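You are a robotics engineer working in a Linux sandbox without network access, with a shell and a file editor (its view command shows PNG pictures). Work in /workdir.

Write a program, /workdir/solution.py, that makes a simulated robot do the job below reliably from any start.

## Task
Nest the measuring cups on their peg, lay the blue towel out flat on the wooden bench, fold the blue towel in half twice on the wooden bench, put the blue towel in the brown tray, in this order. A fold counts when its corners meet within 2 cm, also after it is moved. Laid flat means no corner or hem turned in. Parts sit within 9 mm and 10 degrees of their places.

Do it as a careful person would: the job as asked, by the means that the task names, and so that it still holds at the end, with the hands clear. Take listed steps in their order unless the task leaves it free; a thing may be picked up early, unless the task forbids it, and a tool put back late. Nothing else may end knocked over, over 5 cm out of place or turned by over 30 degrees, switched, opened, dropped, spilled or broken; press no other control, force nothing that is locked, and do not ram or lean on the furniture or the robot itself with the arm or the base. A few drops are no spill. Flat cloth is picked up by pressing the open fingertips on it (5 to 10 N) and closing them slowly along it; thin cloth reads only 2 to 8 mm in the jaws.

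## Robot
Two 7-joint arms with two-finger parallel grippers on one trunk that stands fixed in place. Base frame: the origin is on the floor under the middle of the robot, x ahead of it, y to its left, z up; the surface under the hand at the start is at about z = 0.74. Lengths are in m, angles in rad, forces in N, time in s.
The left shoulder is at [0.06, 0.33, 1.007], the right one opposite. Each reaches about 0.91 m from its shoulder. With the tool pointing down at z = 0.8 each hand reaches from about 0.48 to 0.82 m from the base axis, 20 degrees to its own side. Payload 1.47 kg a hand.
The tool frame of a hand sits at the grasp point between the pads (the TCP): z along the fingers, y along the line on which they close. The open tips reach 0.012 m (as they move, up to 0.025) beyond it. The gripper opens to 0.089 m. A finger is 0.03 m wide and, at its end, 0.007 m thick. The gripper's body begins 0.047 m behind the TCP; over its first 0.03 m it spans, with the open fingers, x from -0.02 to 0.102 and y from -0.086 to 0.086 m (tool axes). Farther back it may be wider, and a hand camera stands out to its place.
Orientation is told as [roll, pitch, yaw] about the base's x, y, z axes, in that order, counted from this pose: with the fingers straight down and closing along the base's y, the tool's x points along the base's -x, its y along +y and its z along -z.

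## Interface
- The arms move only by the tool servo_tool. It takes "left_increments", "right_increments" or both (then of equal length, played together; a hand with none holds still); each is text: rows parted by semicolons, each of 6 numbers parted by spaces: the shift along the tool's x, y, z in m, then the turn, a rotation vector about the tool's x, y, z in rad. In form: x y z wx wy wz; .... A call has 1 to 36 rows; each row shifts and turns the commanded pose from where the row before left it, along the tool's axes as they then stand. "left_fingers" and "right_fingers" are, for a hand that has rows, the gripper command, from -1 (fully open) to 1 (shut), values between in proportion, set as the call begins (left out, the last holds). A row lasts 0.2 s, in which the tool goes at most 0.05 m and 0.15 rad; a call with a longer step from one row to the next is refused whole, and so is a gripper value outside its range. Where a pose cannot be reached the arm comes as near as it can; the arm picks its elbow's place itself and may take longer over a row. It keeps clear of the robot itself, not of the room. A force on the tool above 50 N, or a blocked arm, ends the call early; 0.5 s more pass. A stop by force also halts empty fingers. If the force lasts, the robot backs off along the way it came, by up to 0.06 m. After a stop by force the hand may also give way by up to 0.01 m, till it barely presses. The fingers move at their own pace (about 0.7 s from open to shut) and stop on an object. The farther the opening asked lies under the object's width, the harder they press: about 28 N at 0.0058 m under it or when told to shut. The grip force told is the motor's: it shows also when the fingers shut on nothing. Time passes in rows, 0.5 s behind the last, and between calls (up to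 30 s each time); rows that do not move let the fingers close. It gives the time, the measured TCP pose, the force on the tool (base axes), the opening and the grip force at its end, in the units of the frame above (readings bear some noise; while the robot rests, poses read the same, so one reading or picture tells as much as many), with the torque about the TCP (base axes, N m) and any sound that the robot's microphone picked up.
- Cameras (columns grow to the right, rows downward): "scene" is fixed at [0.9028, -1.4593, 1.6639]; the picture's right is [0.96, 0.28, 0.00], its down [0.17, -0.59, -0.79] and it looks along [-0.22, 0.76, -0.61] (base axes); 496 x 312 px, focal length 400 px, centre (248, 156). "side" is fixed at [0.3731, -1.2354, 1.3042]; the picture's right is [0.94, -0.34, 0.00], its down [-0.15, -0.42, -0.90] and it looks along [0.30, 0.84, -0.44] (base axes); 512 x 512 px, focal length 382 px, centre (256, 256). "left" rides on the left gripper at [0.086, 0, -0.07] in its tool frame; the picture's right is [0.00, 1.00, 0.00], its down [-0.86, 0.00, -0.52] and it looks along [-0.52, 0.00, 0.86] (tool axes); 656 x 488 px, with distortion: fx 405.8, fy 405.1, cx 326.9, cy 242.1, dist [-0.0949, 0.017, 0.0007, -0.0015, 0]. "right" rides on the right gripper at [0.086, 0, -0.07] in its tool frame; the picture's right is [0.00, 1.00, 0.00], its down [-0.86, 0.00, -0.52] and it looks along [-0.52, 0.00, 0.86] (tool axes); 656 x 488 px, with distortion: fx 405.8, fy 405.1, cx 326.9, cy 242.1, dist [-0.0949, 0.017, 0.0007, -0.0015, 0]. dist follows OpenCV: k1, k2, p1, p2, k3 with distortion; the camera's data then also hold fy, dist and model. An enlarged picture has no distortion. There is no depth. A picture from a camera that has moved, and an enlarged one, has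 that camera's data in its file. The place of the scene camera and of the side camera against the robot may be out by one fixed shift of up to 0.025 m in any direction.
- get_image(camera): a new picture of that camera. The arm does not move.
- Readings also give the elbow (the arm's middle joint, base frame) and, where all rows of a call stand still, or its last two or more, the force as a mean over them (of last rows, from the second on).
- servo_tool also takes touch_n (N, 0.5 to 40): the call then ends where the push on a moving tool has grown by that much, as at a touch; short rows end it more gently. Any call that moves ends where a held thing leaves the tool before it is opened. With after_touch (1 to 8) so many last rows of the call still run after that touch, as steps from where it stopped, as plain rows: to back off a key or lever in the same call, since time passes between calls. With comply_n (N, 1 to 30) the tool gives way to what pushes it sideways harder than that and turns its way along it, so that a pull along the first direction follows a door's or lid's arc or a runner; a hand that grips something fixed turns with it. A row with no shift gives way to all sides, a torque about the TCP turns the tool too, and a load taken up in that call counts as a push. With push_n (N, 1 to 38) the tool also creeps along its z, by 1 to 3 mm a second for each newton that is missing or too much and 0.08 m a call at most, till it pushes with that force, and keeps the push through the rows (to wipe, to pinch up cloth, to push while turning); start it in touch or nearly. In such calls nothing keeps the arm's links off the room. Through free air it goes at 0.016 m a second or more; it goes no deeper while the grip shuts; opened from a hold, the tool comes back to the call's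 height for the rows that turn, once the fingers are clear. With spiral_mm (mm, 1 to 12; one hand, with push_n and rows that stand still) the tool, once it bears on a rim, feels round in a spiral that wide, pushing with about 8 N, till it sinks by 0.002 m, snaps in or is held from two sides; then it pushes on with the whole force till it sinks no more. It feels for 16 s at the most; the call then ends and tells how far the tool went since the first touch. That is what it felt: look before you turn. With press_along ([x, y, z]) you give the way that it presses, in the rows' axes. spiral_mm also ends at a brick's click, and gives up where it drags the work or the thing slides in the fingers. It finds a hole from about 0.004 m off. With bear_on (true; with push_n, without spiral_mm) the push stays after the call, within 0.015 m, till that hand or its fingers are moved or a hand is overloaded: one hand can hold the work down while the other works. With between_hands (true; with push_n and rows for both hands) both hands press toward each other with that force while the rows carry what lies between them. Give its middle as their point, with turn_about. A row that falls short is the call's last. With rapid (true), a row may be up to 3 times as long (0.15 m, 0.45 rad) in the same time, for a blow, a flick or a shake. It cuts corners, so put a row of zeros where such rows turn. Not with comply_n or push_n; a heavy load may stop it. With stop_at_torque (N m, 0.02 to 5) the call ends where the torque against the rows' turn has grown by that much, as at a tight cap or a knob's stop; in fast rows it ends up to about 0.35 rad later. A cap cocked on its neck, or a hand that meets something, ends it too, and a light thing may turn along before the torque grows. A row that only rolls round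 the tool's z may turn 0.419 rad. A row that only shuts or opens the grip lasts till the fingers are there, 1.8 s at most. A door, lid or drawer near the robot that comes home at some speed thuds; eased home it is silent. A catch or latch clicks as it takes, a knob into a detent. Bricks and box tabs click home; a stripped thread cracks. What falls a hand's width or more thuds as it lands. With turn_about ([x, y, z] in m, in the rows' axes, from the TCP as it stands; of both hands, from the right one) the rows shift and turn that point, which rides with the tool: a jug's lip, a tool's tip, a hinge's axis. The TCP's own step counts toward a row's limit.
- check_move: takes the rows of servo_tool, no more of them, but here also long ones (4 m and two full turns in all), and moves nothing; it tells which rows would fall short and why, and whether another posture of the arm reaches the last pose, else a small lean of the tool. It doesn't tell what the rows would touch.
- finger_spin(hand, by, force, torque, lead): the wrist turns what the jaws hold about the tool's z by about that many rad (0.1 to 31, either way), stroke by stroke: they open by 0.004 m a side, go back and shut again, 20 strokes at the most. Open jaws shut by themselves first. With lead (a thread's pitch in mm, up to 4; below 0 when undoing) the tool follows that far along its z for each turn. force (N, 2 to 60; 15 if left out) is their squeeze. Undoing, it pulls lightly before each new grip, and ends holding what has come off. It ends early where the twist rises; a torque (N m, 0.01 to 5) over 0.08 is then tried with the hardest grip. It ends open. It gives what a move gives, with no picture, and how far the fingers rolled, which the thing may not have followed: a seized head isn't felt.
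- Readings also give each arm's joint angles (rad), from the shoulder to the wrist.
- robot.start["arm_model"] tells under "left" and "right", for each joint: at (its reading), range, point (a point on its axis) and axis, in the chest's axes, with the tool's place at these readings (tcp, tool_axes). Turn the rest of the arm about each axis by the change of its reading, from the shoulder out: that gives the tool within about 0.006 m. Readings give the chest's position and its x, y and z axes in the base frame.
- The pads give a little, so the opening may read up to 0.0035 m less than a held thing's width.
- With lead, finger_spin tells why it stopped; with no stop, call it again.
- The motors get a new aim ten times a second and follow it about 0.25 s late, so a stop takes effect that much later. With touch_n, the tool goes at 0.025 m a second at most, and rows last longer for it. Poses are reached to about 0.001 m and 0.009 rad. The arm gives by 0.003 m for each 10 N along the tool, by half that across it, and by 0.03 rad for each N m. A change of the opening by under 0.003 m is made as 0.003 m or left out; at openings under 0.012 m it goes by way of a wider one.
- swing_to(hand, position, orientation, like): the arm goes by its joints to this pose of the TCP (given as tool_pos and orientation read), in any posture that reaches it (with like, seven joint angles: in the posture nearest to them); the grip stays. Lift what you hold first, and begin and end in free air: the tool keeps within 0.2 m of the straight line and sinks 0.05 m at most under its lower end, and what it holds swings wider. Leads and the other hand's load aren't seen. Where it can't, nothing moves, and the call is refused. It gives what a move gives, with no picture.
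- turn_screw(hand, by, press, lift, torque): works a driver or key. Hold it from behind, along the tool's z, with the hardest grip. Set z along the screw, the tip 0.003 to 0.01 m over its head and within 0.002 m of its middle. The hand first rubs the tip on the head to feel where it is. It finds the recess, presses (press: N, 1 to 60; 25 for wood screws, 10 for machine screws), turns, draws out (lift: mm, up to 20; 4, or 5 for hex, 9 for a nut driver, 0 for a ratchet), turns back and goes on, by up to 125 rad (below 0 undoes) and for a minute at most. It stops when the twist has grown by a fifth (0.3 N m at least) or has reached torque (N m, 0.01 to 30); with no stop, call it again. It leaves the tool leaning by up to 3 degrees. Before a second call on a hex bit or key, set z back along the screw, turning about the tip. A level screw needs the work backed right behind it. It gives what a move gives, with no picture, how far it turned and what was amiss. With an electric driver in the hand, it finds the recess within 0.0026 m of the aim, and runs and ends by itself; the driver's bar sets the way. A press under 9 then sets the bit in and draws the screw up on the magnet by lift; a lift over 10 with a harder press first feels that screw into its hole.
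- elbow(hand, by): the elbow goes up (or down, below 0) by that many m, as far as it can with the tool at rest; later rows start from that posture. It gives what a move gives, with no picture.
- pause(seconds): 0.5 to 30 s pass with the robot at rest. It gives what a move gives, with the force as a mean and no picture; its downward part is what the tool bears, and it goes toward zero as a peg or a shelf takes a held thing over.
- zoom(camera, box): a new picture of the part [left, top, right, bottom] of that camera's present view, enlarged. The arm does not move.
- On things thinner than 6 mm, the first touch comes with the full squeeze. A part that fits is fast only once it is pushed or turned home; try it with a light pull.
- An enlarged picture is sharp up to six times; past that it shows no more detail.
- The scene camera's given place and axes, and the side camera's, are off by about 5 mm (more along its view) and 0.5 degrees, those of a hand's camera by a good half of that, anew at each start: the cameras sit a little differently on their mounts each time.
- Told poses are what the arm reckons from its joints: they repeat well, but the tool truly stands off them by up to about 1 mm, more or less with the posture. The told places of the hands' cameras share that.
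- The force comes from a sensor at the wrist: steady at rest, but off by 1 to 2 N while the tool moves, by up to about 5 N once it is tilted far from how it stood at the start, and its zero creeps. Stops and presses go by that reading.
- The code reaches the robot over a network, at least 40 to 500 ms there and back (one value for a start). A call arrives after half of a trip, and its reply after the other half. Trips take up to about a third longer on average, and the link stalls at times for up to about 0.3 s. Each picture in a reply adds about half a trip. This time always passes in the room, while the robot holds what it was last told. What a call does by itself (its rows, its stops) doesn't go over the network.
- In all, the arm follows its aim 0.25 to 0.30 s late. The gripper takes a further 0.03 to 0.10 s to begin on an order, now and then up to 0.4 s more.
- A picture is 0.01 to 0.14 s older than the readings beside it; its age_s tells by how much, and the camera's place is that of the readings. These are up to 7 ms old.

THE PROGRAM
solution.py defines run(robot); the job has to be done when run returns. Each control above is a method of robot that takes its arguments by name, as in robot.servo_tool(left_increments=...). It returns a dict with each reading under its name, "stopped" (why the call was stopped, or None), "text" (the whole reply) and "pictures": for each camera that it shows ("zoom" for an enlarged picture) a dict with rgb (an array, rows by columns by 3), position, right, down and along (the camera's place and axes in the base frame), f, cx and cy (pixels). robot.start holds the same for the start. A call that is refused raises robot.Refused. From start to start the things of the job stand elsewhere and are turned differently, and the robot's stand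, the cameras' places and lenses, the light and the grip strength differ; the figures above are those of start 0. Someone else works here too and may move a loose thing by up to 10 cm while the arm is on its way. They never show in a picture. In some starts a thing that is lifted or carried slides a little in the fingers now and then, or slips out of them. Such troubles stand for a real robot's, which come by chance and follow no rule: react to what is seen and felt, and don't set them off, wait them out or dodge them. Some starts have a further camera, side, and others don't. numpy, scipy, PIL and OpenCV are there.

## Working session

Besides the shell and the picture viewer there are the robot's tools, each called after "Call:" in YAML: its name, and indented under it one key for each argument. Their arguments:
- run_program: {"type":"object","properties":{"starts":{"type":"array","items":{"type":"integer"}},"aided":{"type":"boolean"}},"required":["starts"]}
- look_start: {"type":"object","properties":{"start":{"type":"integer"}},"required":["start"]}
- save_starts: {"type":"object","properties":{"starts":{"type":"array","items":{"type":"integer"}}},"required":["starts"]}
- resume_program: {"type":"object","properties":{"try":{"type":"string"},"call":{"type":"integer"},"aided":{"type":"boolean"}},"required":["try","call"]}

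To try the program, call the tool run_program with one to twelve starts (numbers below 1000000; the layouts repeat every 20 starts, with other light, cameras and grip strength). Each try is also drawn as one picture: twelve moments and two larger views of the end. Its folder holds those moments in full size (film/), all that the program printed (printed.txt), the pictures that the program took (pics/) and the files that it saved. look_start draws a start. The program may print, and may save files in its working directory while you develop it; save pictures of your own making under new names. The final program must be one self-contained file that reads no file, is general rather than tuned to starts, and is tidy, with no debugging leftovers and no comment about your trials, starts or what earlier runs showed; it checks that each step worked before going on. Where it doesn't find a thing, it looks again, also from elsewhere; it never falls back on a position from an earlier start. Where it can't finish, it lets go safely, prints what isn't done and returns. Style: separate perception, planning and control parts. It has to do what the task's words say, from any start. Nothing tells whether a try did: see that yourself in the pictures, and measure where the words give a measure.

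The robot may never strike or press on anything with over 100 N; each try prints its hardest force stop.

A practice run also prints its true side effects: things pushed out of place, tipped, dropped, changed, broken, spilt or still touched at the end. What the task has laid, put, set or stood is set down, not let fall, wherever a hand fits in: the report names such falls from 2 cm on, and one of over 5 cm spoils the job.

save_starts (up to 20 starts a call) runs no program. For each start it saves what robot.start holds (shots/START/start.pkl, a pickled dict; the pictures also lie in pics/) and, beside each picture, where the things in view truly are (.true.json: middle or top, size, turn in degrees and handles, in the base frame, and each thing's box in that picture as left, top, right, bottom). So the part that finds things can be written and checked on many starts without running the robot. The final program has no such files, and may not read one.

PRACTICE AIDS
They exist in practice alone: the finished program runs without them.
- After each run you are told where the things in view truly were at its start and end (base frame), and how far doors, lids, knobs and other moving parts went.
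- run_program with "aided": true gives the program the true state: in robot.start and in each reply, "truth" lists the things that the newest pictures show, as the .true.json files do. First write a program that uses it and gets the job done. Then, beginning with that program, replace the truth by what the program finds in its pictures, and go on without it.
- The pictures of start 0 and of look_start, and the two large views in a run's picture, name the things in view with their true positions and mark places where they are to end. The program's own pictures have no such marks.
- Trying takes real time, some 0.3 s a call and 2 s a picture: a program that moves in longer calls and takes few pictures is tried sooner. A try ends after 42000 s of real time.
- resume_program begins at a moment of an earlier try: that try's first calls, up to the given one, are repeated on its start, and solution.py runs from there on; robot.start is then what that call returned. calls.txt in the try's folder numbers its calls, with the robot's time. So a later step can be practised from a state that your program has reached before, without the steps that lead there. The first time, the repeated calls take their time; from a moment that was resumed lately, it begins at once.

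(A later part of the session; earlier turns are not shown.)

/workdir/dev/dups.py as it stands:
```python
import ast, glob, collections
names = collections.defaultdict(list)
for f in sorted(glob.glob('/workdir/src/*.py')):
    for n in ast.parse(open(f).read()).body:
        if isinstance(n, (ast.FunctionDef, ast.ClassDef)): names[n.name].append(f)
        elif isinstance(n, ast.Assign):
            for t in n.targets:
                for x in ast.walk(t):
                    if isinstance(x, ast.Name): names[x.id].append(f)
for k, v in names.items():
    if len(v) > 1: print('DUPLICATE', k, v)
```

```bash
cd /workdir && for d in 042_start66 042_start70 044_start79 044_start76 046_start99; do echo == $d; grep -E "^(ACTION carry|  SCOOP|  SHOT.*scooped|  PEEK.*dragged|ERR (fold2|tray)|LOOK)" runs/$d/log.txt | grep -B2 -A5 "ACTION carry" | sed -e 's/pairs.*max4/max4/' -e 's/, /,/g' | cut -c1-170 | sed -e 's/held.*//' | grep -v "^--"; done; grep -A14 "ACTION carry" runs/044_start79/log.txt | cut -c1-230 | head -24
```

```text
== 042_start66
LOOK 24 call 673 t=1387 
ERR fold2 max4 14 flat4 14 top 0.758 [[-5,-2,0],[6,6,0],[3,-5,7],[-5,2,2]]
ACTION carry [ 0.527 -0.054] [0.998 0.069]
  SCOOP 0.0028
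  SHOT 3 scooped [[0.361,-0.178,0.741],[0.372,-0.17,0.741],[0.369,-0.18,0.748],[0.361,-0.173,0.743]] 0.774
  PEEK 5 dragged [ 0.312 -0.366  0.751] [[-3,20,6],[2,13,6],[-1,-53,19],[2,21,8]]
LOOK 25 call 693 t=1421 
ERR tray max4 75 flat4 74 top 0.784 [[-3,20,6],[2,13,6],[-1,-53,19],[2,21,8]]
LOOK 47 call 1065 t=2229 
ERR fold2 max4 12 flat4 10 top 0.757 [[-3,5,0],[5,1,2],[1,-5,6],[-4,-1,1]]
ACTION carry [ 0.526 -0.057] [0.996 0.087]
  SCOOP 0.0044
  SHOT 6 scooped [[0.369,-0.176,0.741],[0.377,-0.181,0.743],[0.38,-0.187,0.749],[0.368,-0.181,0.742]] 0.783
  PEEK 10 dragged [ 0.32  -0.355  0.753] [[7,8,10],[4,6,10],[-14,-21,17],[3,8,12]]
LOOK 48 call 1085 t=2264 
ERR tray max4 36 flat4 36 top 0.769 [[7,8,10],[4,6,10],[-14,-21,16],[3,8,12]]
LOOK 119 call 2362 t=4958 
ERR fold2 max4 16 flat4 13 top 0.759 [[-2,-4,0],[2,8,0],[3,-4,10],[-3,0,10]]
ACTION carry [ 0.526 -0.057] [0.995 0.098]
  SCOOP 0.0044
  SHOT 13 scooped [[0.373,-0.184,0.741],[0.377,-0.172,0.741],[0.382,-0.185,0.75],[0.372,-0.18,0.751]] 0.785
  PEEK 23 dragged [ 0.313 -0.367  0.752] [[-3,10,8],[3,7,7],[-2,-24,13],[2,9,17]]
LOOK 120 call 2382 t=4993 
ERR tray max4 28 flat4 27 top 0.772 [[-3,7,8],[3,5,7],[-1,-20,12],[2,7,17]]
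== 042_start70
LOOK 44 call 1047 t=2274 
ERR fold2 max4 11 flat4 9 top 0.758 [[-1,-1,8],[0,-3,6],[-3,0,1],[3,5,0]]
ACTION carry [ 0.519 -0.113] [0.994 0.11 ]
  SCOOP 0.0037
  SHOT 5 scooped [[0.381,-0.239,0.749],[0.366,-0.243,0.749],[0.363,-0.241,0.742],[0.37,-0.236,0.741]] 0.78
  PEEK 9 dragged [ 0.306 -0.386  0.754] [[3,-24,16],[-1,7,20],[-1,10,10],[0,8,6]]
LOOK 45 call 1067 t=2308 
ERR tray max4 35 flat4 34 top 0.772 [[2,-24,16],[-1,6,20],[-1,10,9],[0,7,6]]
LOOK 61 call 1345 t=2916 
ERR fold2 max4 8 flat4 7 top 0.759 [[-3,0,2],[3,3,0],[-1,-1,6],[0,-2,3]]
ACTION carry [ 0.517 -0.112] [0.995 0.105]
  SCOOP 0.0044
  SHOT 8 scooped [[0.361,-0.24,0.746],[0.367,-0.236,0.741],[0.374,-0.242,0.749],[0.364,-0.242,0.747]] 0.785
  PEEK 14 dragged [ 0.308 -0.382  0.754] [[5,10,14],[4,9,6],[-11,-28,14],[2,8,16]]
LOOK 62 call 1365 t=2952 
ERR tray max4 42 flat4 42 top 0.77 [[5,10,14],[4,9,6],[-11,-29,13],[2,8,16]]
LOOK 73 call 1569 t=3395 
ERR fold2 max4 11 flat4 11 top 0.76 [[4,-3,0],[-3,-2,2],[-6,2,3],[5,3,5]]
ACTION carry [ 0.519 -0.113] [0.994 0.112]
  SCOOP 0.0044
  SHOT 11 scooped [[0.364,-0.243,0.741],[0.358,-0.242,0.744],[0.354,-0.24,0.744],[0.366,-0.238,0.747]] 0.775
  PEEK 19 dragged [ 0.31  -0.377  0.75 ] [[-1,-2,6],[0,4,8],[-1,4,10],[1,-5,12]]
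LOOK 74 call 1589 t=3432 
ERR tray max4 10 flat4 10 top 0.763 [[-1,-2,6],[0,4,8],[-1,5,10],[1,-5,12]]
== 044_start79
LOOK 22 call 474 t=1003 
ERR fold2 max4 13 flat4 9 top 0.757 [[-2,3,2],[5,-2,0],[-2,2,10],[-2,-3,7]]
ACTION carry [ 0.575 -0.047] [ 0.997 -0.074]
  SCOOP 0.0048
  SHOT 2 scooped [[0.42,0.081,0.742],[0.427,0.076,0.741],[0.429,0.082,0.751],[0.421,0.074,0.752]] 0.778
  PEEK 5 dragged [ 0.584 -0.39   0.753] [[0,10,8],[-3,5,6],[8,-23,15],[-7,8,19]]
LOOK 23 call 495 t=1046 
ERR tray max4 34 flat4 34 top 0.77 [[0,10,8],[-3,5,6],[8,-22,16],[-7,8,19]]
== 044_start76
LOOK 11 call 307 t=572 
ERR fold2 max4 19 flat4 17 top 0.758 [[-6,-5,0],[4,-2,0],[-1,-2,17],[2,10,3]]
ACTION carry [ 0.519 -0.075] [0.996 0.093]
  SCOOP 0.0049
  SHOT 2 scooped [[0.361,-0.201,0.741],[0.371,-0.198,0.741],[0.366,-0.199,0.758],[0.37,-0.187,0.744]] 0.776
  PEEK 5 dragged [ 0.318 -0.343  0.751] [[-3,8,8],[-4,3,6],[-3,1,17],[9,-12,9]]
LOOK 12 call 327 t=607 
ERR tray max4 22 flat4 22 top 0.764 [[-3,8,8],[-4,3,6],[-3,1,17],[9,-11,9]]
== 046_start99
LOOK 11 call 291 t=637 
ERR fold2 max4 13 flat4 12 top 0.756 [[2,0,1],[3,7,0],[-3,-4,5],[-2,-2,3]]
ACTION carry [ 0.575 -0.058] [0.997 0.08 ]
  SCOOP 0.0048
  SHOT 2 scooped [[0.42,-0.181,0.742],[0.421,-0.174,0.741],[0.416,-0.184,0.746],[0.417,-0.182,0.744]] 0.782
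  PEEK 5 dragged [ 0.386 -0.325  0.749] [[0,-1,7],[1,0,6],[-2,0,11],[0,1,9]]
LOOK 12 call 312 t=682 
ERR tray max4 6 flat4 3 top 0.761 [[0,-1,7],[1,0,6],[-2,1,11],[0,1,9]]
ACTION carry [ 0.575 -0.047] [ 0.997 -0.074]
#478 t=1014.2 w=3 servo[12] right_fi=-0.01 l [0.36 0.4  1.08] [ 0.    0.   -3.14] F[-0.5  0.9 -0.1] op0.0888/0 q[-0.4 -0.6  0.1  2.2  0.1  1.5 -0.3] | r [ 0.583 -0.05   0.878] [-0.22 -0.   -1.65] F[-0.1 -1.9 -0.2] op0.0452/0 q[ 0.
#479 t=1016.5 w=1 servo[3] right_fi=-0.01 r [ 0.581 -0.047  0.807] [-0.22 -0.   -1.64] F[-0.5 -1.7 -0.5] op0.0452/0 q[ 0.4  0.7  0.1  1.4  0.1  1.2 -1.1]  
#480 t=1017.9 w=1 servo[3]  r [ 0.581 -0.047  0.773] [-0.22 -0.   -1.64] F[-0.3 -1.8 -0.6] op0.0452/0 q[ 0.4  0.8  0.1  1.4  0.1  1.1 -1.1]  
#481 t=1019.4 w=4 servo[4] push_n=5 right_fi=-0.01 r [ 0.581 -0.047  0.768] [-0.21  0.   -1.64] F[ 0.5 -2.8  4.3] op0.0456/1 q[ 0.4  0.8  0.1  1.4  0.1  1.1 -1.1]  
#482 t=1020.4 w=3 servo[1] push_n=5 right_fi=0.32 r [ 0.574 -0.046  0.769] [-0.21  0.   -1.65] F[ 2.1 -2.5  4.3] op0.0308/2 q[ 0.4  0.8  0.1  1.5  0.1  1.1 -1.1]  
#483 t=1021.9 w=5 servo[1] push_n=5 right_fi=0.64 r [ 0.566 -0.046  0.768] [-0.21  0.   -1.65] F[ 2.7 -2.5  4.3] op0.0160/1 q[ 0.4  0.7  0.1  1.5  0.1  1.  -1.1]  
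#484 t=1023.3 w=7 servo[3] push_n=5 right_fi=1.0 r [ 0.556 -0.044  0.768] [-0.22  0.01 -1.64] F[ 0.8 -2.6  4.1] op0.0080/26 q[ 0.4  0.7  0.1  1.6  0.1  1.  -1.1]  
#485 t=1024.5 w=6 servo[1]  r [ 0.555 -0.045  0.785] [-0.22  0.   -1.64] F[-0.3 -1.6 -0.8] op0.0048/17 q[ 0.4  0.7  0.1  1.6  0.1  1.1 -1.1]  
  SCOOP 0.0048
#486 get_image right
  SHOT 2 scooped [[0.42, 0.081, 0.742], [0.427, 0.076, 0.741], [0.429, 0.082, 0.751], [0.421, 0.074, 0.752]] 0.778
#487 t=1032.8 w=41 servo[36]  r [ 0.458 -0.372  0.847] [-0.29  0.    2.83] F[-0.7 -1.6 -0.9] op0.0040/28 q[ 0.1 -0.  -0.3  2.5  0.4  0.7 -0.2]  
#488 t=1035.8 w=19 servo[11]  r [ 0.444 -0.51   0.793] [-0.29  0.    2.83] F[-0.5 -1.7 -0.9] op0.0040/28 q[-0.1  0.2 -0.4  2.3  0.6  0.7 -0.7]  
#489 zoom scene
```

Call:
save_starts:
  starts: [100,101,102,103,104,105,106,107,108,109,110,111]

```text
shots/100: start.pkl, pics/000_scene.true.json, pics/000_right.true.json, pics/000_left.true.json, pics/000_side.true.json
shots/101: start.pkl, pics/000_scene.true.json, pics/000_right.true.json, pics/000_left.true.json, pics/000_side.true.json
shots/102: start.pkl, pics/000_scene.true.json, pics/000_right.true.json, pics/000_left.true.json, pics/000_side.true.json
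shots/103: start.pkl, pics/000_scene.true.json, pics/000_right.true.json, pics/000_left.true.json, pics/000_side.true.json
shots/104: start.pkl, pics/000_scene.true.json, pics/000_right.true.json, pics/000_left.true.json, pics/000_side.true.json
shots/105: start.pkl, pics/000_scene.true.json, pics/000_right.true.json, pics/000_left.true.json, pics/000_side.true.json
shots/106: start.pkl, pics/000_scene.true.json, pics/000_right.true.json, pics/000_left.true.json, pics/000_side.true.json
shots/107: start.pkl, pics/000_scene.true.json, pics/000_right.true.json, pics/000_left.true.json, pics/000_side.true.json
shots/108: start.pkl, pics/000_scene.true.json, pics/000_right.true.json, pics/000_left.true.json, pics/000_side.true.json
shots/109: start.pkl, pics/000_scene.true.json, pics/000_right.true.json, pics/000_left.true.json, pics/000_side.true.json
shots/110: start.pkl, pics/000_scene.true.json, pics/000_right.true.json, pics/000_left.true.json, pics/000_side.true.json
shots/111: start.pkl, pics/000_scene.true.json, pics/000_right.true.json, pics/000_left.true.json, pics/000_side.true.json
```

```bash
cd /workdir && grep -h "heights = np.interp" src_bak_0*/44* | uniq -c; for d in src_bak_03[2-9] src_bak_040; do echo $d; grep -h -A3 "heights = np.interp\|def plan_drag\|def plan_carry" $d/44* | head -8 | cut -c1-170; done
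```

```text
      3     heights = np.interp(past_rim, (-0.12, -0.04, 0.03, 0.12, past_rim[-1]), (0.03, STYLE.get('lift', 0.085), STYLE.get('lift', 0.085), 0.045, 0.024))
      8     heights = np.interp(past_rim, (-0.14, -0.06, 0.03, 0.12, past_rim[-1]), (0.035, 0.085, 0.085, 0.045, 0.024))
src_bak_032
def plan_drag(spot, way, tray):
    """Points, heights and headings by which the folded towel is drawn, fold first, over the rim into the tray."""
    into = -tray.axes[1]
    end = tray.middle + (TOWEL_WIDTH / 4 - 0.02) * into
--
    heights = np.interp(past_rim, (-0.12, -0.04, 0.03, 0.12, past_rim[-1]), (0.03, STYLE.get('lift', 0.085), STYLE.get('lift', 0.085), 0.045, 0.024))
    turned = np.interp(t[:, 0], (0.0, 0.6), (0.0, wrap(heading(into) - heading(way))))
    return list(zip(points, heights, heading(way) + turned))[1:]
src_bak_034
def plan_drag(spot, way, tray):
    """Points, heights and headings by which the folded towel is drawn, fold first, over the rim into the tray."""
    into = -tray.axes[1]
    end = tray.middle + (TOWEL_WIDTH / 4 - 0.02) * into
--
    heights = np.interp(past_rim, (-0.12, -0.04, 0.03, 0.12, past_rim[-1]), (0.03, STYLE.get('lift', 0.085), STYLE.get('lift', 0.085), 0.045, 0.024))
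    turned = np.interp(t[:, 0], (0.0, 0.6), (0.0, wrap(heading(into) - heading(way))))
    return list(zip(points, heights, heading(way) + turned))[1:]
src_bak_035
def plan_drag(spot, way, tray):
    """Points, heights and headings by which the folded towel is turned and drawn, fold first, over the rim into the tray."""
    into, pivot = -tray.axes[1], spot - 0.12 * way
    path = [(pivot + 0.12 * direction(angle), 0.035, angle)
--
    heights = np.interp(past_rim, (-0.14, -0.06, 0.03, 0.12, past_rim[-1]), (0.035, 0.085, 0.085, 0.045, 0.024))
    return [(point, height, angle) for (point, _, angle), height in zip(path, heights)]
src_bak_038
def plan_drag(spot, way, tray):
    """Points, heights and headings by which the folded towel is turned and drawn, fold first, over the rim into the tray."""
    into, pivot = -tray.axes[1], spot - 0.12 * way
    path = [(pivot + 0.12 * direction(angle), 0.035, angle)
--
    heights = np.interp(past_rim, (-0.14, -0.06, 0.03, 0.12, past_rim[-1]), (0.035, 0.085, 0.085, 0.045, 0.024))
    return [(point, height, angle) for (point, _, angle), height in zip(path, heights)]
src_bak_039
def plan_drag(spot, way, tray):
    """Points, heights and headings by which the folded towel is turned and drawn, fold first, over the rim into the tray."""
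    into, pivot = -tray.axes[1], spot - 0.12 * way
    path = [(pivot + 0.12 * direction(angle), 0.035, angle)
--
    heights = np.interp(past_rim, (-0.14, -0.06, 0.03, 0.12, past_rim[-1]), (0.035, 0.085, 0.085, 0.045, 0.024))
    return [(point, height, angle) for (point, _, angle), height in zip(path, heights)]

src_bak_040
def plan_drag(spot, way, tray):
    """Points, heights and headings by which the folded towel is turned and drawn, fold first, over the rim into the tray."""
    into, pivot = -tray.axes[1], spot - 0.12 * way
    path = [(pivot + 0.12 * direction(angle), 0.035, angle)
--
    heights = np.interp(past_rim, (-0.14, -0.06, 0.03, 0.12, past_rim[-1]), (0.035, 0.085, 0.085, 0.045, 0.024))
    return [(point, height, angle) for (point, _, angle), height in zip(path, heights)]
```

```bash
cd /workdir && cmp solution.py src_bak_047/solution_047.txt && echo unchanged; ls runs | grep -c .; ls runs | sed 's/_start.*//' | uniq -c | tail -5
```

```text
unchanged
241
      2 043
     12 044
      2 045
     12 046
     12 047
```

```bash
cd /workdir; ls; ls src; wc -l src/*.py solution.py; cat mkfinal.sh; diff solution.py src_bak_047/solution_047.txt && echo same
```

```text
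__pycache__
cupsum.sh
dev
fl.sh
maps.py
mk.sh
mkfinal.sh
mkt.sh
pics
runs
shots
shots.py
show.py
solution.py
src
src_bak_015
src_bak_029
src_bak_030
src_bak_032
src_bak_034
src_bak_035
src_bak_038
src_bak_039
src_bak_040
src_bak_042
src_bak_044
src_bak_046
src_bak_047
src_bak_cups
src_pre_tidy
start0
sum.sh
tmp
tools_sheet.py
00_head.py
20_vision.py
30_cups.py
35_bench.py
37_towel.py
40_plan.py
42_plan_cups.py
44_plan_towel.py
50_control.py
60_cupjob.py
70_toweljob.py
90_run.py
   131 src/00_head.py
   254 src/20_vision.py
   247 src/30_cups.py
   106 src/35_bench.py
   246 src/37_towel.py
   141 src/40_plan.py
   174 src/42_plan_cups.py
   359 src/44_plan_towel.py
   180 src/50_control.py
   255 src/60_cupjob.py
   469 src/70_toweljob.py
    71 src/90_run.py
  2582 solution.py
  5215 total
#!/bin/bash
# builds the tidy program from src alone
cd /workdir; cat src/*.py | grep -v '# DBG$' > solution.py; python3 -m py_compile solution.py && date
python3 dev/dups.py
python3 dev/unused.py
same
```

```bash
cd /workdir; cat src/70_toweljob.py src/90_run.py
```

```text
# ----------------------------------------------------------------------------
# Control: handling cloth
# ----------------------------------------------------------------------------
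TWO_LAYERS = 0.0034  # the jaws stand wider than this on a ridge of two layers


class ClothHands:
    """Looks at the towel, pinches it and carries it; held tells which hand has which pinch."""

    def __init__(self, arms, eyes, scene):
        self.arms, self.eyes, self.scene, self.models = arms, eyes, scene, arms.model
        self.held = {}

    def tips(self, hand):
        return self.arms.pose(hand).apply(SHUT_TIPS)

    def span(self):
        return float(np.linalg.norm(self.tips("left") - self.tips("right")))

    def view(self, target):
        """A view from over a point of the bench."""
        self.arms.lift(HANDS)
        self.arms.reach({"right": overhead(self.models["right"], target), "left": rest_pose("left")},
                        {hand: FULL_OPENING for hand in HANDS})
        view = self.eyes.look("right")
        view.hide(self.scene.parts)
        return view

    def look(self, target):
        """A map of the towel about a point, from a second place too if a part is out of sight."""
        views = [self.view(target)]
        towel = TowelMap(views, self.scene)
        if towel.found and len(towel.hidden()) > 60:
            towel = TowelMap(views + [self.view((towel.hidden().mean(0) + towel.middle) / 2)], self.scene)
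        record(self, towel)  # DBG
        return towel

    def inspect(self, quad, ends):
        """Close views from the side of a left and a right corner, each after the corner's number."""
        self.arms.reach({hand: sidelong(self.models[hand], quad.corners[k]) for hand, k in zip(HANDS, ends)})
        return [(k, self.eyes.look(hand)) for hand, k in zip(HANDS, ends)]

    def curls(self, quad):
        """For the near and then the far corners of the flat towel, how much of the tip is raised or turned in."""
        views = self.inspect(quad, (1, 2)) + self.inspect(quad, (0, 3))
        tell_curls(self, quad, [quad.shortfall(k, [view], ANY_CLOTH) for k, view in views])  # DBG
        return [quad.shortfall(k, [view], ANY_CLOTH) for k, view in views]

    def lane_is_covered(self):
        """Whether the fixed camera shows the towel lying well up the lane."""
        view = self.eyes.overview(Rectangle(self.scene.in_lane(0.54), 0.0, (0.1, 0.2)))
        return cloth_share(view, Rectangle(self.scene.in_lane(0.24), 0.0, (0.08, 0.22))) > 0.5

    def has(self, hand):
        return hand in self.held and self.arms.opening(hand) > 0.0011

    def holds(self):
        return all(self.has(hand) for hand in self.held)

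    def is_clean(self, hand, thinnest=0.0018, thickest=0.008):
        """Whether the jaws hold a plain ridge; a thinner or a bunched one may slip out."""
        return thinnest < self.arms.opening(hand) < thickest

    def hover(self, pinches):
        """Brings the open fingertips low over the cloth; False if the hands do not get there."""
        goals = {hand: rest_pose(hand) for hand in ("right", "left")}
        goals.update({pinch.hand: pinch.pose.moved(0.11 * UP) for pinch in pinches})
        return self.arms.reach(goals, {pinch.hand: pinch.opening for pinch in pinches})

    def set_on(self, pinches, push):
        """Presses the open fingertips on the cloth."""
        self.arms.follow({pinch.hand: [pinch.pose.moved(0.04 * UP)] for pinch in pinches}, speed=0.12,
                         openings={pinch.hand: pinch.opening for pinch in pinches})
        self.arms.follow({pinch.hand: [pinch.pose.moved(0.007 * UP)] for pinch in pinches}, speed=0.06)
        self.bear({pinch.hand: pinch.opening for pinch in pinches}, push)
        self.held.update({pinch.hand: pinch for pinch in pinches})

    def bear(self, openings, push):
        """Lets hands that stand just over the cloth sink till each bears on it."""
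        for _ in range(4):
            self.arms.grip(openings, rows=4, push_n=push)
            if min(self.arms.force(hand)[2] for hand in openings) > 0.65 * push:
                break

    def gather(self, pinches):
        """Presses the open fingertips on the cloth and shuts them slowly along it."""
        self.set_on(pinches, 8)
        for opening in (0.037, 0.028, 0.019, 0.012):
            self.arms.grip({pinch.hand: opening for pinch in pinches}, push_n=8)
        self.arms.grip({pinch.hand: 0.0 for pinch in pinches}, rows=3, push_n=3)

    def pinch(self, pinches):
        """Pinches the cloth with one hand or two; True if every hand has some."""
        if not self.hover(pinches):
            log('  not reached')  # DBG
            return False
        self.gather(pinches)
        self.arms.shift({pinch.hand: 0.012 * UP for pinch in pinches}, speed=0.1)
        log('  PINCH', {pinch.hand: self.arms.opening(pinch.hand) for pinch in pinches}, [self.arms.state[pinch.hand + '_gripper_force'] for pinch in pinches])  # DBG
        return self.holds()

    def lower(self, height, shift=(0.0, 0.0), **options):
        """Brings the hands that hold down to this height over the bench."""
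        drops = {hand: max(self.tips(hand)[2] - BENCH_Z - height, 0.0) for hand in self.held}
        self.arms.shift({hand: at_height(shift, -drop) for hand, drop in drops.items()}, **options)

    def let_go(self, opening=0.035):
        """Opens the hands that hold and lifts them; what they hold up is set down first."""
        if self.held:
            if max(self.tips(hand)[2] for hand in self.held) > BENCH_Z + 0.06:
                self.lower(0.11)
                self.lower(0.02, touch_n=4)
            self.arms.grip({hand: opening for hand in self.held})
            self.arms.lift(self.held)
        self.held = {}

    def set_down(self):
        """Lets go over the bench, so that nothing can slide into the gap."""
        short = max([self.scene.edge - self.tips(hand)[0] for hand in self.held], default=0.0)
        if short > 0:
            self.arms.shift({hand: np.array([short + 0.08, 0.0, 0.01]) for hand in self.held}, speed=0.1)
        self.let_go()

    def run_through(self, stations, **options):
        """Carries the cloth through these poses, on past a stop where it slips from a hand; True if they get there."""
        def distance(station):
            return max(self.arms.pose(hand).distance_to(pose) for hand, pose in station.items())

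        for _ in range(3):
            self.arms.follow({hand: [station[hand] for station in stations] for hand in stations[0]}, **options)
            if "left the tool" not in (self.arms.state["stopped"] or ""):
                break
            stations = stations[stations.index(min(stations, key=distance)) + 1:] or stations[-1:]
        return distance(stations[-1]) < 0.04

    def stretch(self, longest):
        """Draws the towel taut between the hands; gives the span."""
        apart = unit(self.tips("left") - self.tips("right")) * (longest - self.span())
        self.arms.shift({hand: SIDE[hand] * apart / 2 for hand in HANDS}, speed=0.025, touch_n=3)
        log('  SPAN', round(self.span(), 3), 'of', round(longest, 3), self.arms.force('left'), self.arms.force('right'))  # DBG
        self.arms.robot.towel()  # DBG
        return self.span()


# ----------------------------------------------------------------------------
# Control: laying the towel flat
# ----------------------------------------------------------------------------
class Spreading:
    """Lifts the towel by two spots of an edge and lays it down the lane; each go shows more, the last a whole hem."""

    def __init__(self, hands, folded):
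        self.hands, self.arms, self.scene, self.models = hands, hands.arms, hands.scene, hands.models
        self.missed = []  # the spots at which pinches have got nothing since the towel was last laid
        self.rut = {}  # the last kind of go, and how often in a row it has been taken
        self.hems = []  # the hems that are still to be smoothed: True for the far one
        self.retries = 0  # how often it has been taken up again though it lay spread
        self.shares = [1.0, 1.0] if folded else []  # how much of it has shown before each go

    def is_done(self, towel):
        """Whether the towel lies flat and free; the measures are eased a little after several retries."""
        slack = max(0.002 * (self.retries - 3), 0.0)
        return (not self.hems and towel.is_spread and towel.quad.is_flat(min(slack, 0.01))
                and self.scene.tray.gap(towel.outline).min() > 0 and max(self.hands.curls(towel.quad)) < 0.015 + slack)

    def step(self, towel):
        """One go at the towel."""
        if self.hems and (towel.quad.has_far_hem() if self.hems[0] else towel.quad.is_flat(0.01)):
            return self.smooth(towel.quad, self.hems.pop(0))
        self.hems, self.shares = [], self.shares + [towel.share]
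        wish = ("far", "edge")[self.retries % 2] if towel.is_spread else "near"
        t = time.time()  # DBG
        plan = len(self.missed) < 6 and plan_spread(self.models, self.scene, towel, self.missed, self.rut, wish)
        tell_plan(self, towel, plan, time.time() - t)  # DBG
        pair, lift = plan or (plan_single(self.models, self.scene, towel, self.missed), None)
        if pair and self.take(pair):
            kind = kind_of(pinch.hold for pinch in pair)
            self.rut, self.retries = {kind: self.rut.get(kind, 0) + 1}, self.retries + towel.is_spread
            thickness = [self.arms.opening(pinch.hand) for pinch in pair]
            if not lift or self.is_stuck() and np.ptp(thickness) > 0.001:
                self.trail(pair[np.argmin(thickness)])
            else:
                self.spread(pair, lift, towel.share > 0.62)
        self.hands.set_down()

    def is_stuck(self):
        """Whether it has stayed doubled up through two goes; then the thicker of two pinches would keep it so."""
        return len(self.shares) > 2 and self.shares[-1] < min(1.15 * self.shares[-3], 0.56)

    def take(self, pinches):
        """Pinches the cloth and notes where that fails."""
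        taken = self.hands.pinch(pinches)
        empty = [pinch.hold.spot for pinch in pinches if not self.hands.has(pinch.hand)]
        self.missed = [] if taken else self.missed + empty
        return taken

    def trail(self, pinch):
        """Hangs the towel from one hand and draws it out in the lane."""
        hand, other = pinch.hand, OTHER[pinch.hand]
        log('ACTION trail', hand)  # DBG
        if self.hands.held.pop(other, None):
            self.arms.grip({other: PINCH})
            self.arms.lift([other], 1.0)
            self.arms.travel({other: rest_pose(other)})
        way = [{hand: holding_pose(self.models[hand], *point, (0.0, -SIDE[hand]))} for point in plan_trail(self.scene)]
        self.arms.shift({hand: 0.2 * UP})
        self.arms.travel(way[0])
        self.arms.pause(1.0)
        self.hands.run_through(way[1:], speed=0.2)
        self.shares = []

    def spread(self, pair, lift, was_open):
        """Hangs the towel from two pinches and lays it down.

        A hem is let go beyond the bench's edge, which later wipes it flat, if enough lies on the bench to bear it.
        """
        hands = self.hands
        if not hands.run_through(lift):
            self.missed = [pinch.hold.spot for pinch in pair]
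            log('  LIFT SHORT')  # DBG
            return
        span = hands.stretch(TOWEL_WIDTH - 2 * INSET * is_hem(pair)) - 0.002 if hands.holds() else hands.span()
        span = min(span, self.scene.lane_width - 0.07)
        bed = plan_bed(self.scene, pair, span)
        body, depth = trails_away(pair) * bed.axes[0], bed.size[0]
        if is_hem(pair) and hands.holds():
            way = plan_laying(self.models, pair, span, bed, bed.middle + 0.21 * body, self.scene.over_gap, -0.5 * body)
            if hands.run_through(way, speed=0.2) and (was_open and hands.holds() or hands.lane_is_covered()):
                tell_cover(hands, was_open)  # DBG
                self.hems = [True, False]
                hands.let_go()
        elif hands.run_through(plan_laying(self.models, pair, span, bed, bed.middle + (depth / 2 + 0.03) * body,
                                           bed.middle - (depth / 2 - DEPTH) * body), speed=0.2):
            hands.lower(0.004, (FLAP + 0.006) * body, speed=0.06)
            self.arms.grip({hand: 0.0 for hand in HANDS}, rows=2, push_n=6)
            self.arms.shift({hand: at_height(-(FLAP + 0.012) * body, 0.0) for hand in HANDS}, speed=0.06, push_n=6)

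    def smooth(self, quad, far):
        """Strokes both corners of a hem flat and draws them into place under the fingertips."""
        arms, shut = self.arms, {hand: 0.0 for hand in HANDS}
        moves = plan_smoothing(self.models, self.scene, quad, far)
        log('ACTION smooth', 'far' if far else 'near', [np.round(m[2][:2] * 1000) for m in moves.values()])  # DBG
        if arms.reach({hand: pose.moved(0.09 * UP - 0.035 * out) for hand, (pose, out, _) in moves.items()}, shut):
            stroke = (0.03, 0.035), (0.007, 0.035), (0.007, 0.0)
            arms.follow({hand: [pose.moved(height * UP - short * out) for height, short in stroke]
                         for hand, (pose, out, _) in moves.items()}, speed=0.1)
            self.hands.bear(shut, 5)
            arms.shift({hand: shift for hand, (_, _, shift) in moves.items()}, speed=0.05, push_n=5)
        self.arms.lift(HANDS)


# ----------------------------------------------------------------------------
# Control: folding the towel and putting it away
# ----------------------------------------------------------------------------
class Folding:
    """Folds the towel by lifting it along its middle and laying it down doubled; then draws it into the tray."""

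    def __init__(self, hands):
        self.hands, self.arms, self.scene, self.models = hands, hands.arms, hands.scene, hands.models
        self.stacked = 2  # the corner at which the second fold has brought the towel's four corners together

    @staticmethod
    def pair(ends, insets, sides, openings):
        """Pinches at both ends of a line, the left hand's first."""
        line = unit(ends[1] - ends[0])
        return [Pinch(hand, ClothHold(end + SIDE[hand] * inset * line, SIDE[hand] * line, normal(line)), side, opening)
                for hand, end, inset, side, opening in zip(HANDS, ends, insets, sides, openings)]

    def first(self, quad):
        """Folds the flat towel; like the next steps, it gives the place where the towel should then lie."""
        log('ACTION fold1')  # DBG
        pair = self.pair(quad.middles[[0, 2]], (INSET, INSET), (1, 1), (PINCH, PINCH))
        if self.hands.pinch(pair) and all(self.hands.is_clean(hand) for hand in HANDS):
            self.lay(pair, TOWEL_LENGTH / 2, self.scene.over_gap, 0.055)
        self.hands.set_down()
        return self.scene.in_lane(0.055 + TOWEL_LENGTH / 4)

    def second(self, quad):
        """Lifts the first fold at its middle, which raises both layers into a ridge that the other hand clasps.

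        The side toward which the upper layer juts out comes on top, where it has the longer way round the fold.
        """
        hands, arms = self.hands, self.arms
        log('ACTION fold2')  # DBG
        left, right = (quad.underlap(k, view) for k, view in hands.inspect(quad, (1, 2)))
        top = 1 if left <= right else -1
        top = tell_top(hands, quad, left, right, top)  # DBG
        ends = quad.middles[[3, 1]] + [0.0, 0.0015 * top]
        pair = self.pair(ends[::top], (0.013, 0.03)[::top], (-top, top), (PINCH, 0.085)[::top])
        (closed, loose), self.stacked = pair[::top], 2 if top > 0 else 1
        if hands.hover(pair):
            arms.follow({pinch.hand: [pinch.pose.moved(0.05 * UP)] for pinch in pair}, speed=0.12)
            measure(hands, loose, 'before')  # DBG
            if any(self.gather(closed) for _ in range(3)):
                arms.shift({closed.hand: at_height(0.018 * closed.hold.along, 0.08)}, speed=0.1)
                pass  # DBG
                if any(self.clasp(loose, height) for height in (0.007, 0.012, 0.017)) and hands.holds():
                    shot(hands, 'both', [loose.hand])  # DBG
                    self.lay(pair, TOWEL_WIDTH / 2, self.scene.in_lane(-0.055), 0.14)
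        hands.set_down()
        return self.scene.in_lane(0.14 + TOWEL_WIDTH / 4)

    def gather(self, pinch):
        """Pinches both layers, after spreading what the last pinch has gathered."""
        if pinch.hand in self.hands.held:
            self.arms.grip({pinch.hand: pinch.opening}, push_n=3)
        self.hands.gather([pinch])
        log('  CLOSED', self.arms.opening(pinch.hand))  # DBG
        return self.hands.is_clean(pinch.hand, TWO_LAYERS)

    def clasp(self, pinch, height):
        """Shuts the fingers on a standing ridge, with their tips so high over the bench."""
        pose = tips_pose(pinch.hold.spot, height, pinch.side * pinch.hold.along)
        self.arms.move(pinch.hand, pose, pinch.opening, speed=0.1)
        self.hands.held[pinch.hand] = pinch
        for opening, rows in ((0.05, 1), (0.02, 1), (0.0, 2)):
            self.arms.grip({pinch.hand: opening}, rows=rows)
        log('  CLASP', self.arms.opening(pinch.hand))  # DBG
        return self.hands.is_clean(pinch.hand, TWO_LAYERS, 0.0058)

    def lay(self, pair, length, start, tail):
        """Lifts the pinched towel and lays it doubled, so long, from a start on, its tail so far up the bench."""
        hands, way = self.hands, self.scene.bed.axes[0]
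        drop = length - PINCH / 2
        lift, carry, draw = plan_doubling(self.models, self.scene, pair, hands.span() - 0.003, drop, start, tail + drop)
        if hands.run_through(lift, speed=0.12) and hands.holds() and hands.run_through(carry):
            self.arms.pause(1.0)
            swing(hands)  # DBG
            peek(hands, 'hang')  # DBG
            if hands.holds() and hands.run_through(draw, speed=0.1):
                peek(hands, 'laid')  # DBG
                self.arms.grip({hand: 0.04 for hand in HANDS})
                self.arms.shift({hand: at_height(0.035 * way, 0.01) for hand in HANDS}, speed=0.08)
                hands.let_go(0.04)

    def put_away(self, quad):
        """Scoops up the middle of the last fold and draws the towel after it into the tray."""
        hands, arms, tray = self.hands, self.arms, self.scene.tray
        edge = unit(quad.corners[0] - quad.corners[3])
        way = -normal(edge)
        pinch = Pinch("right", ClothHold(quad.middles[3] - 0.0075 * way, edge, -way), 1, 0.045, -0.22 * way)
        log('ACTION carry', pinch.hold.spot, way)  # DBG
        if hands.hover([pinch]):
            hands.set_on([pinch], 5)
            for opening, rows in ((0.03, 1), (0.016, 1), (0.0, 3)):
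                shift = at_height(-np.cos(pinch.lean) * way * (arms.opening("right") - opening) / 2, 0.0)
                arms.follow({"right": [arms.aim["right"].moved(shift)] * rows}, openings={"right": opening}, push_n=5)
            arms.shift({"right": 0.02 * UP}, speed=0.1)
            log('  SCOOP', arms.opening('right'))  # DBG
            shot(hands, 'scooped', ['right'])  # DBG
            if hands.is_clean("right", TWO_LAYERS):
                poses = [pinch.carried(self.models["right"], xy, height, angle + np.pi / 2, -0.3 * direction(angle))
                         for xy, height, angle in plan_drag(hands.tips("right")[:2], way, tray)]
                hands.run_through([{"right": pose} for pose in poses], speed=0.08)
                peek(hands, 'dragged')  # DBG
                arms.grip({"right": 0.03})
                arms.shift({"right": at_height(-0.012 * tray.axes[1], 0.015)}, speed=0.08)
        hands.let_go(0.03)
        return tray.middle


class TowelJob:
    """Takes the towel through its steps and looks at each result; where one has gone wrong it begins anew."""

    ATTEMPTS, GOES = 6, 40
    TRAY_SEARCH = [(0.45, -0.45), (0.65, -0.35), (0.35, -0.25), (0.5, -0.65)]

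    def __init__(self, hands):
        self.hands, self.arms, self.scene = hands, hands.arms, hands.scene
        self.folding = Folding(hands)
        self.done = 0  # how many of the four steps stand
        self.shoved = 0.0  # how far the tray has been pushed to the left

    def run(self):
        for attempt in range(self.ATTEMPTS):
            self.clear_lane()
            log('ATTEMPT', attempt, 'lane %.3f width %.3f' % (self.scene.lane, self.scene.lane_width), self.scene.bed.middle, self.scene.bed.angle)  # DBG
            self.attempt(0.001 * attempt)
            if self.done in (0, 4):
                break
        if self.shoved:
            self.shove(-self.shoved)

    def attempt(self, slack):
        """Goes through the steps as far as they work; one that leaves the towel's shape as it was is tried again."""
        steps = [self.folding.first, self.folding.second, self.put_away]
        towel, failures = self.lay_flat(), 0
        self.done = int(towel is not None)
        top_hem = towel and towel.near_hem()
        while towel and self.done < 4 and failures < 3:
            FOLDED[0] = self.done  # DBG
            towel = self.find(steps[self.done - 1](towel.quad))
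            if towel: check(self, towel, top_hem, self.stage(towel, top_hem, slack))  # DBG
            stage = self.stage(towel, top_hem, slack) if towel else 0
            stage = forced(self, stage, slack)  # DBG
            if stage == self.done + 1:
                self.done += 1
            elif stage == self.done:
                failures += 1
            else:
                break

    def stage(self, towel, top_hem, slack):
        """How many steps the towel's shape shows to be done, with so much slack in the measures.

        The hems differ in colour, so the top layer's shows whether its corners meet those under it.
        """
        def meet(corners, within):
            return max(quad.shortfall(k, towel.views, top_hem) for k in corners) < within + slack

        quad, stacked = towel.quad, self.folding.stacked
        if quad.is_quarter(slack + 0.004, turned=True) and meet([stacked - 1], 0.018) and towel.tray_around() > 0.8:
            return 4
        if quad.is_quarter(slack) and meet([stacked], 0.017):
            return 3
        if quad.is_half(slack) and meet([1, 2], 0.015):
            return 2
        return int(quad.is_flat(slack))

    def lay_flat(self):
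        """The map of the towel once it lies flat, or None."""
        spreading = Spreading(self.hands, folded=self.done > 0)
        FOLDED[0] = 0  # DBG
        for _ in range(self.GOES):
            towel = self.find(self.scene.bed.middle)
            if towel and towel.is_spread: corner_errors(self.arms.robot, towel.quad)  # DBG
            if not towel or spreading.is_done(towel):
                return towel
            spreading.step(towel)
        return None

    def put_away(self, quad):
        return self.folding.put_away(quad) if self.find_tray() else quad.corners.mean(0)

    def find(self, target):
        """A map of the towel, which is sought about this point first; None if it is nowhere on the bench."""
        scene = self.scene
        for place in (target, scene.bed.middle, scene.tray.middle, (0.7, scene.lane), (0.35, scene.lane)):
            towel = self.hands.look(np.asarray(place))
            if towel.found:
                return towel
        return None

    def find_tray(self):
        tray = self.hands.eyes.seek("right", find_tray, [self.scene.tray.middle] + self.TRAY_SEARCH)
        if tray:
            log('TRAY', tray.middle, round(tray.angle, 3), tray_truth(self.arms.robot))  # DBG
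            self.scene.note_tray(tray)
        return tray is not None

    def clear_lane(self):
        """Pushes the tray aside for the while if the lane is too narrow."""
        for _ in range(2):
            if self.scene.lane_width < LANE - 0.012:
                before = self.scene.tray.middle[1]
                self.shove(self.scene.lane_width - LANE - 0.015)
                self.find_tray()
                self.shoved += self.scene.tray.middle[1] - before

    def shove(self, by):
        start, end = plan_shove(self.arms.model["right"], self.scene.tray, by)
        log('ACTION shove', by)  # DBG
        if self.arms.reach({"right": start.moved(0.1 * UP)}, {"right": FULL_OPENING}):
            self.arms.move("right", start.moved(0.035 * UP))
            if self.arms.move("right", start, touch_n=5):
                self.arms.move("right", end, touch_n=15)
                self.arms.move("right", self.arms.aim["right"].toward(start, 0.1))
        self.arms.lift(["right"])


# ----------------------------------------------------------------------------
# The job
# ----------------------------------------------------------------------------
def survey(arms, eyes):
    """Each hand looks over its half of the bench from three sides, which also calibrates its camera."""
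    shots = {hand: [eyes.shoot(hand)] for hand in HANDS}
    for around, lean in ((-1.6, 0.0), (0.0, 0.37), (1.6, 0.0)):
        arms.travel({hand: plan_view(arms.model[hand], np.array([0.53, 0.32 * SIDE[hand], BENCH_Z + 0.03]), 0.5,
                                     around * SIDE[hand], lean) for hand in HANDS})
        for hand in HANDS:
            shots[hand].append(eyes.shoot(hand))
    return {hand: eyes.calibrate(hand, shots[hand])[1:] for hand in HANDS}


class Job:
    """The whole job, each step only after the one before has worked."""

    STEPS = ("nest the measuring cups", "lay the towel flat", "fold the towel in half", "fold it in half again",
             "put the towel in the tray")
    BOARD_SEARCH = [(0.45, 0.3), (0.65, 0.3), (0.45, 0.5)]

    def __init__(self, robot):
        self.arms = Arms(robot)
        self.eyes = Eyes(self.arms)
        self.cups, self.towel = None, None

    def run(self):
        views = survey(self.arms, self.eyes)
        self.cups = CupJob(self.arms, self.eyes, views["left"])
        edge, tray = find_bench_edge(views["left"] + views["right"]), find_tray(views["right"])
        self.arms.reach({"right": rest_pose("right")})
        if SKIP_CUPS(self): self.cups.run = lambda: True  # DBG
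        if not self.cups.run():
            return
        log('CUPS True')  # DBG
        board = self.cups.board or self.eyes.seek("left", find_board, self.BOARD_SEARCH)
        tray = self.eyes.seek("right", find_tray, ([tray.middle] if tray else []) + TowelJob.TRAY_SEARCH)
        if board and tray:
            log('TRAY', tray.middle, round(tray.angle, 3), tray_truth(self.arms.robot))  # DBG
            scene = Scene(edge, tray, board, [cup for cup in self.cups.cups.values() if cup])
            log('SCENE edge %.3f lane %.3f' % (edge, scene.lane), scene.bed.middle, scene.bed.angle)  # DBG
            self.towel = TowelJob(ClothHands(self.arms, self.eyes, scene))
            self.towel.run()

    def withdraw(self):
        """Sets down what is still held and takes the hands clear."""
        if self.cups and self.cups.hold:
            self.cups.set_down(self.cups.held)
        if self.towel:
            self.towel.hands.set_down()
        self.arms.lift(HANDS)
        self.arms.reach({hand: rest_pose(hand) for hand in HANDS})

    def undone(self):
        nested = self.cups is not None and len(self.cups.nested) == len(INNER_CUPS)
        return self.STEPS[nested + (self.towel.done if self.towel else 0):]


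def run(robot):
    robot = Spy(robot)  # DBG
    job = Job(robot)
    for part in (job.run, job.withdraw):
        try:
            part()
        except Exception as trouble:
            print("Broke off:", repr(trouble))
            log('BROKE', __import__('traceback').format_exc())  # DBG
    print("Not done: " + ", ".join(job.undone()) + "." if job.undone() else "The job is done.")
    log('END', job.undone(), 't=%.0f' % robot.t)  # DBG
```

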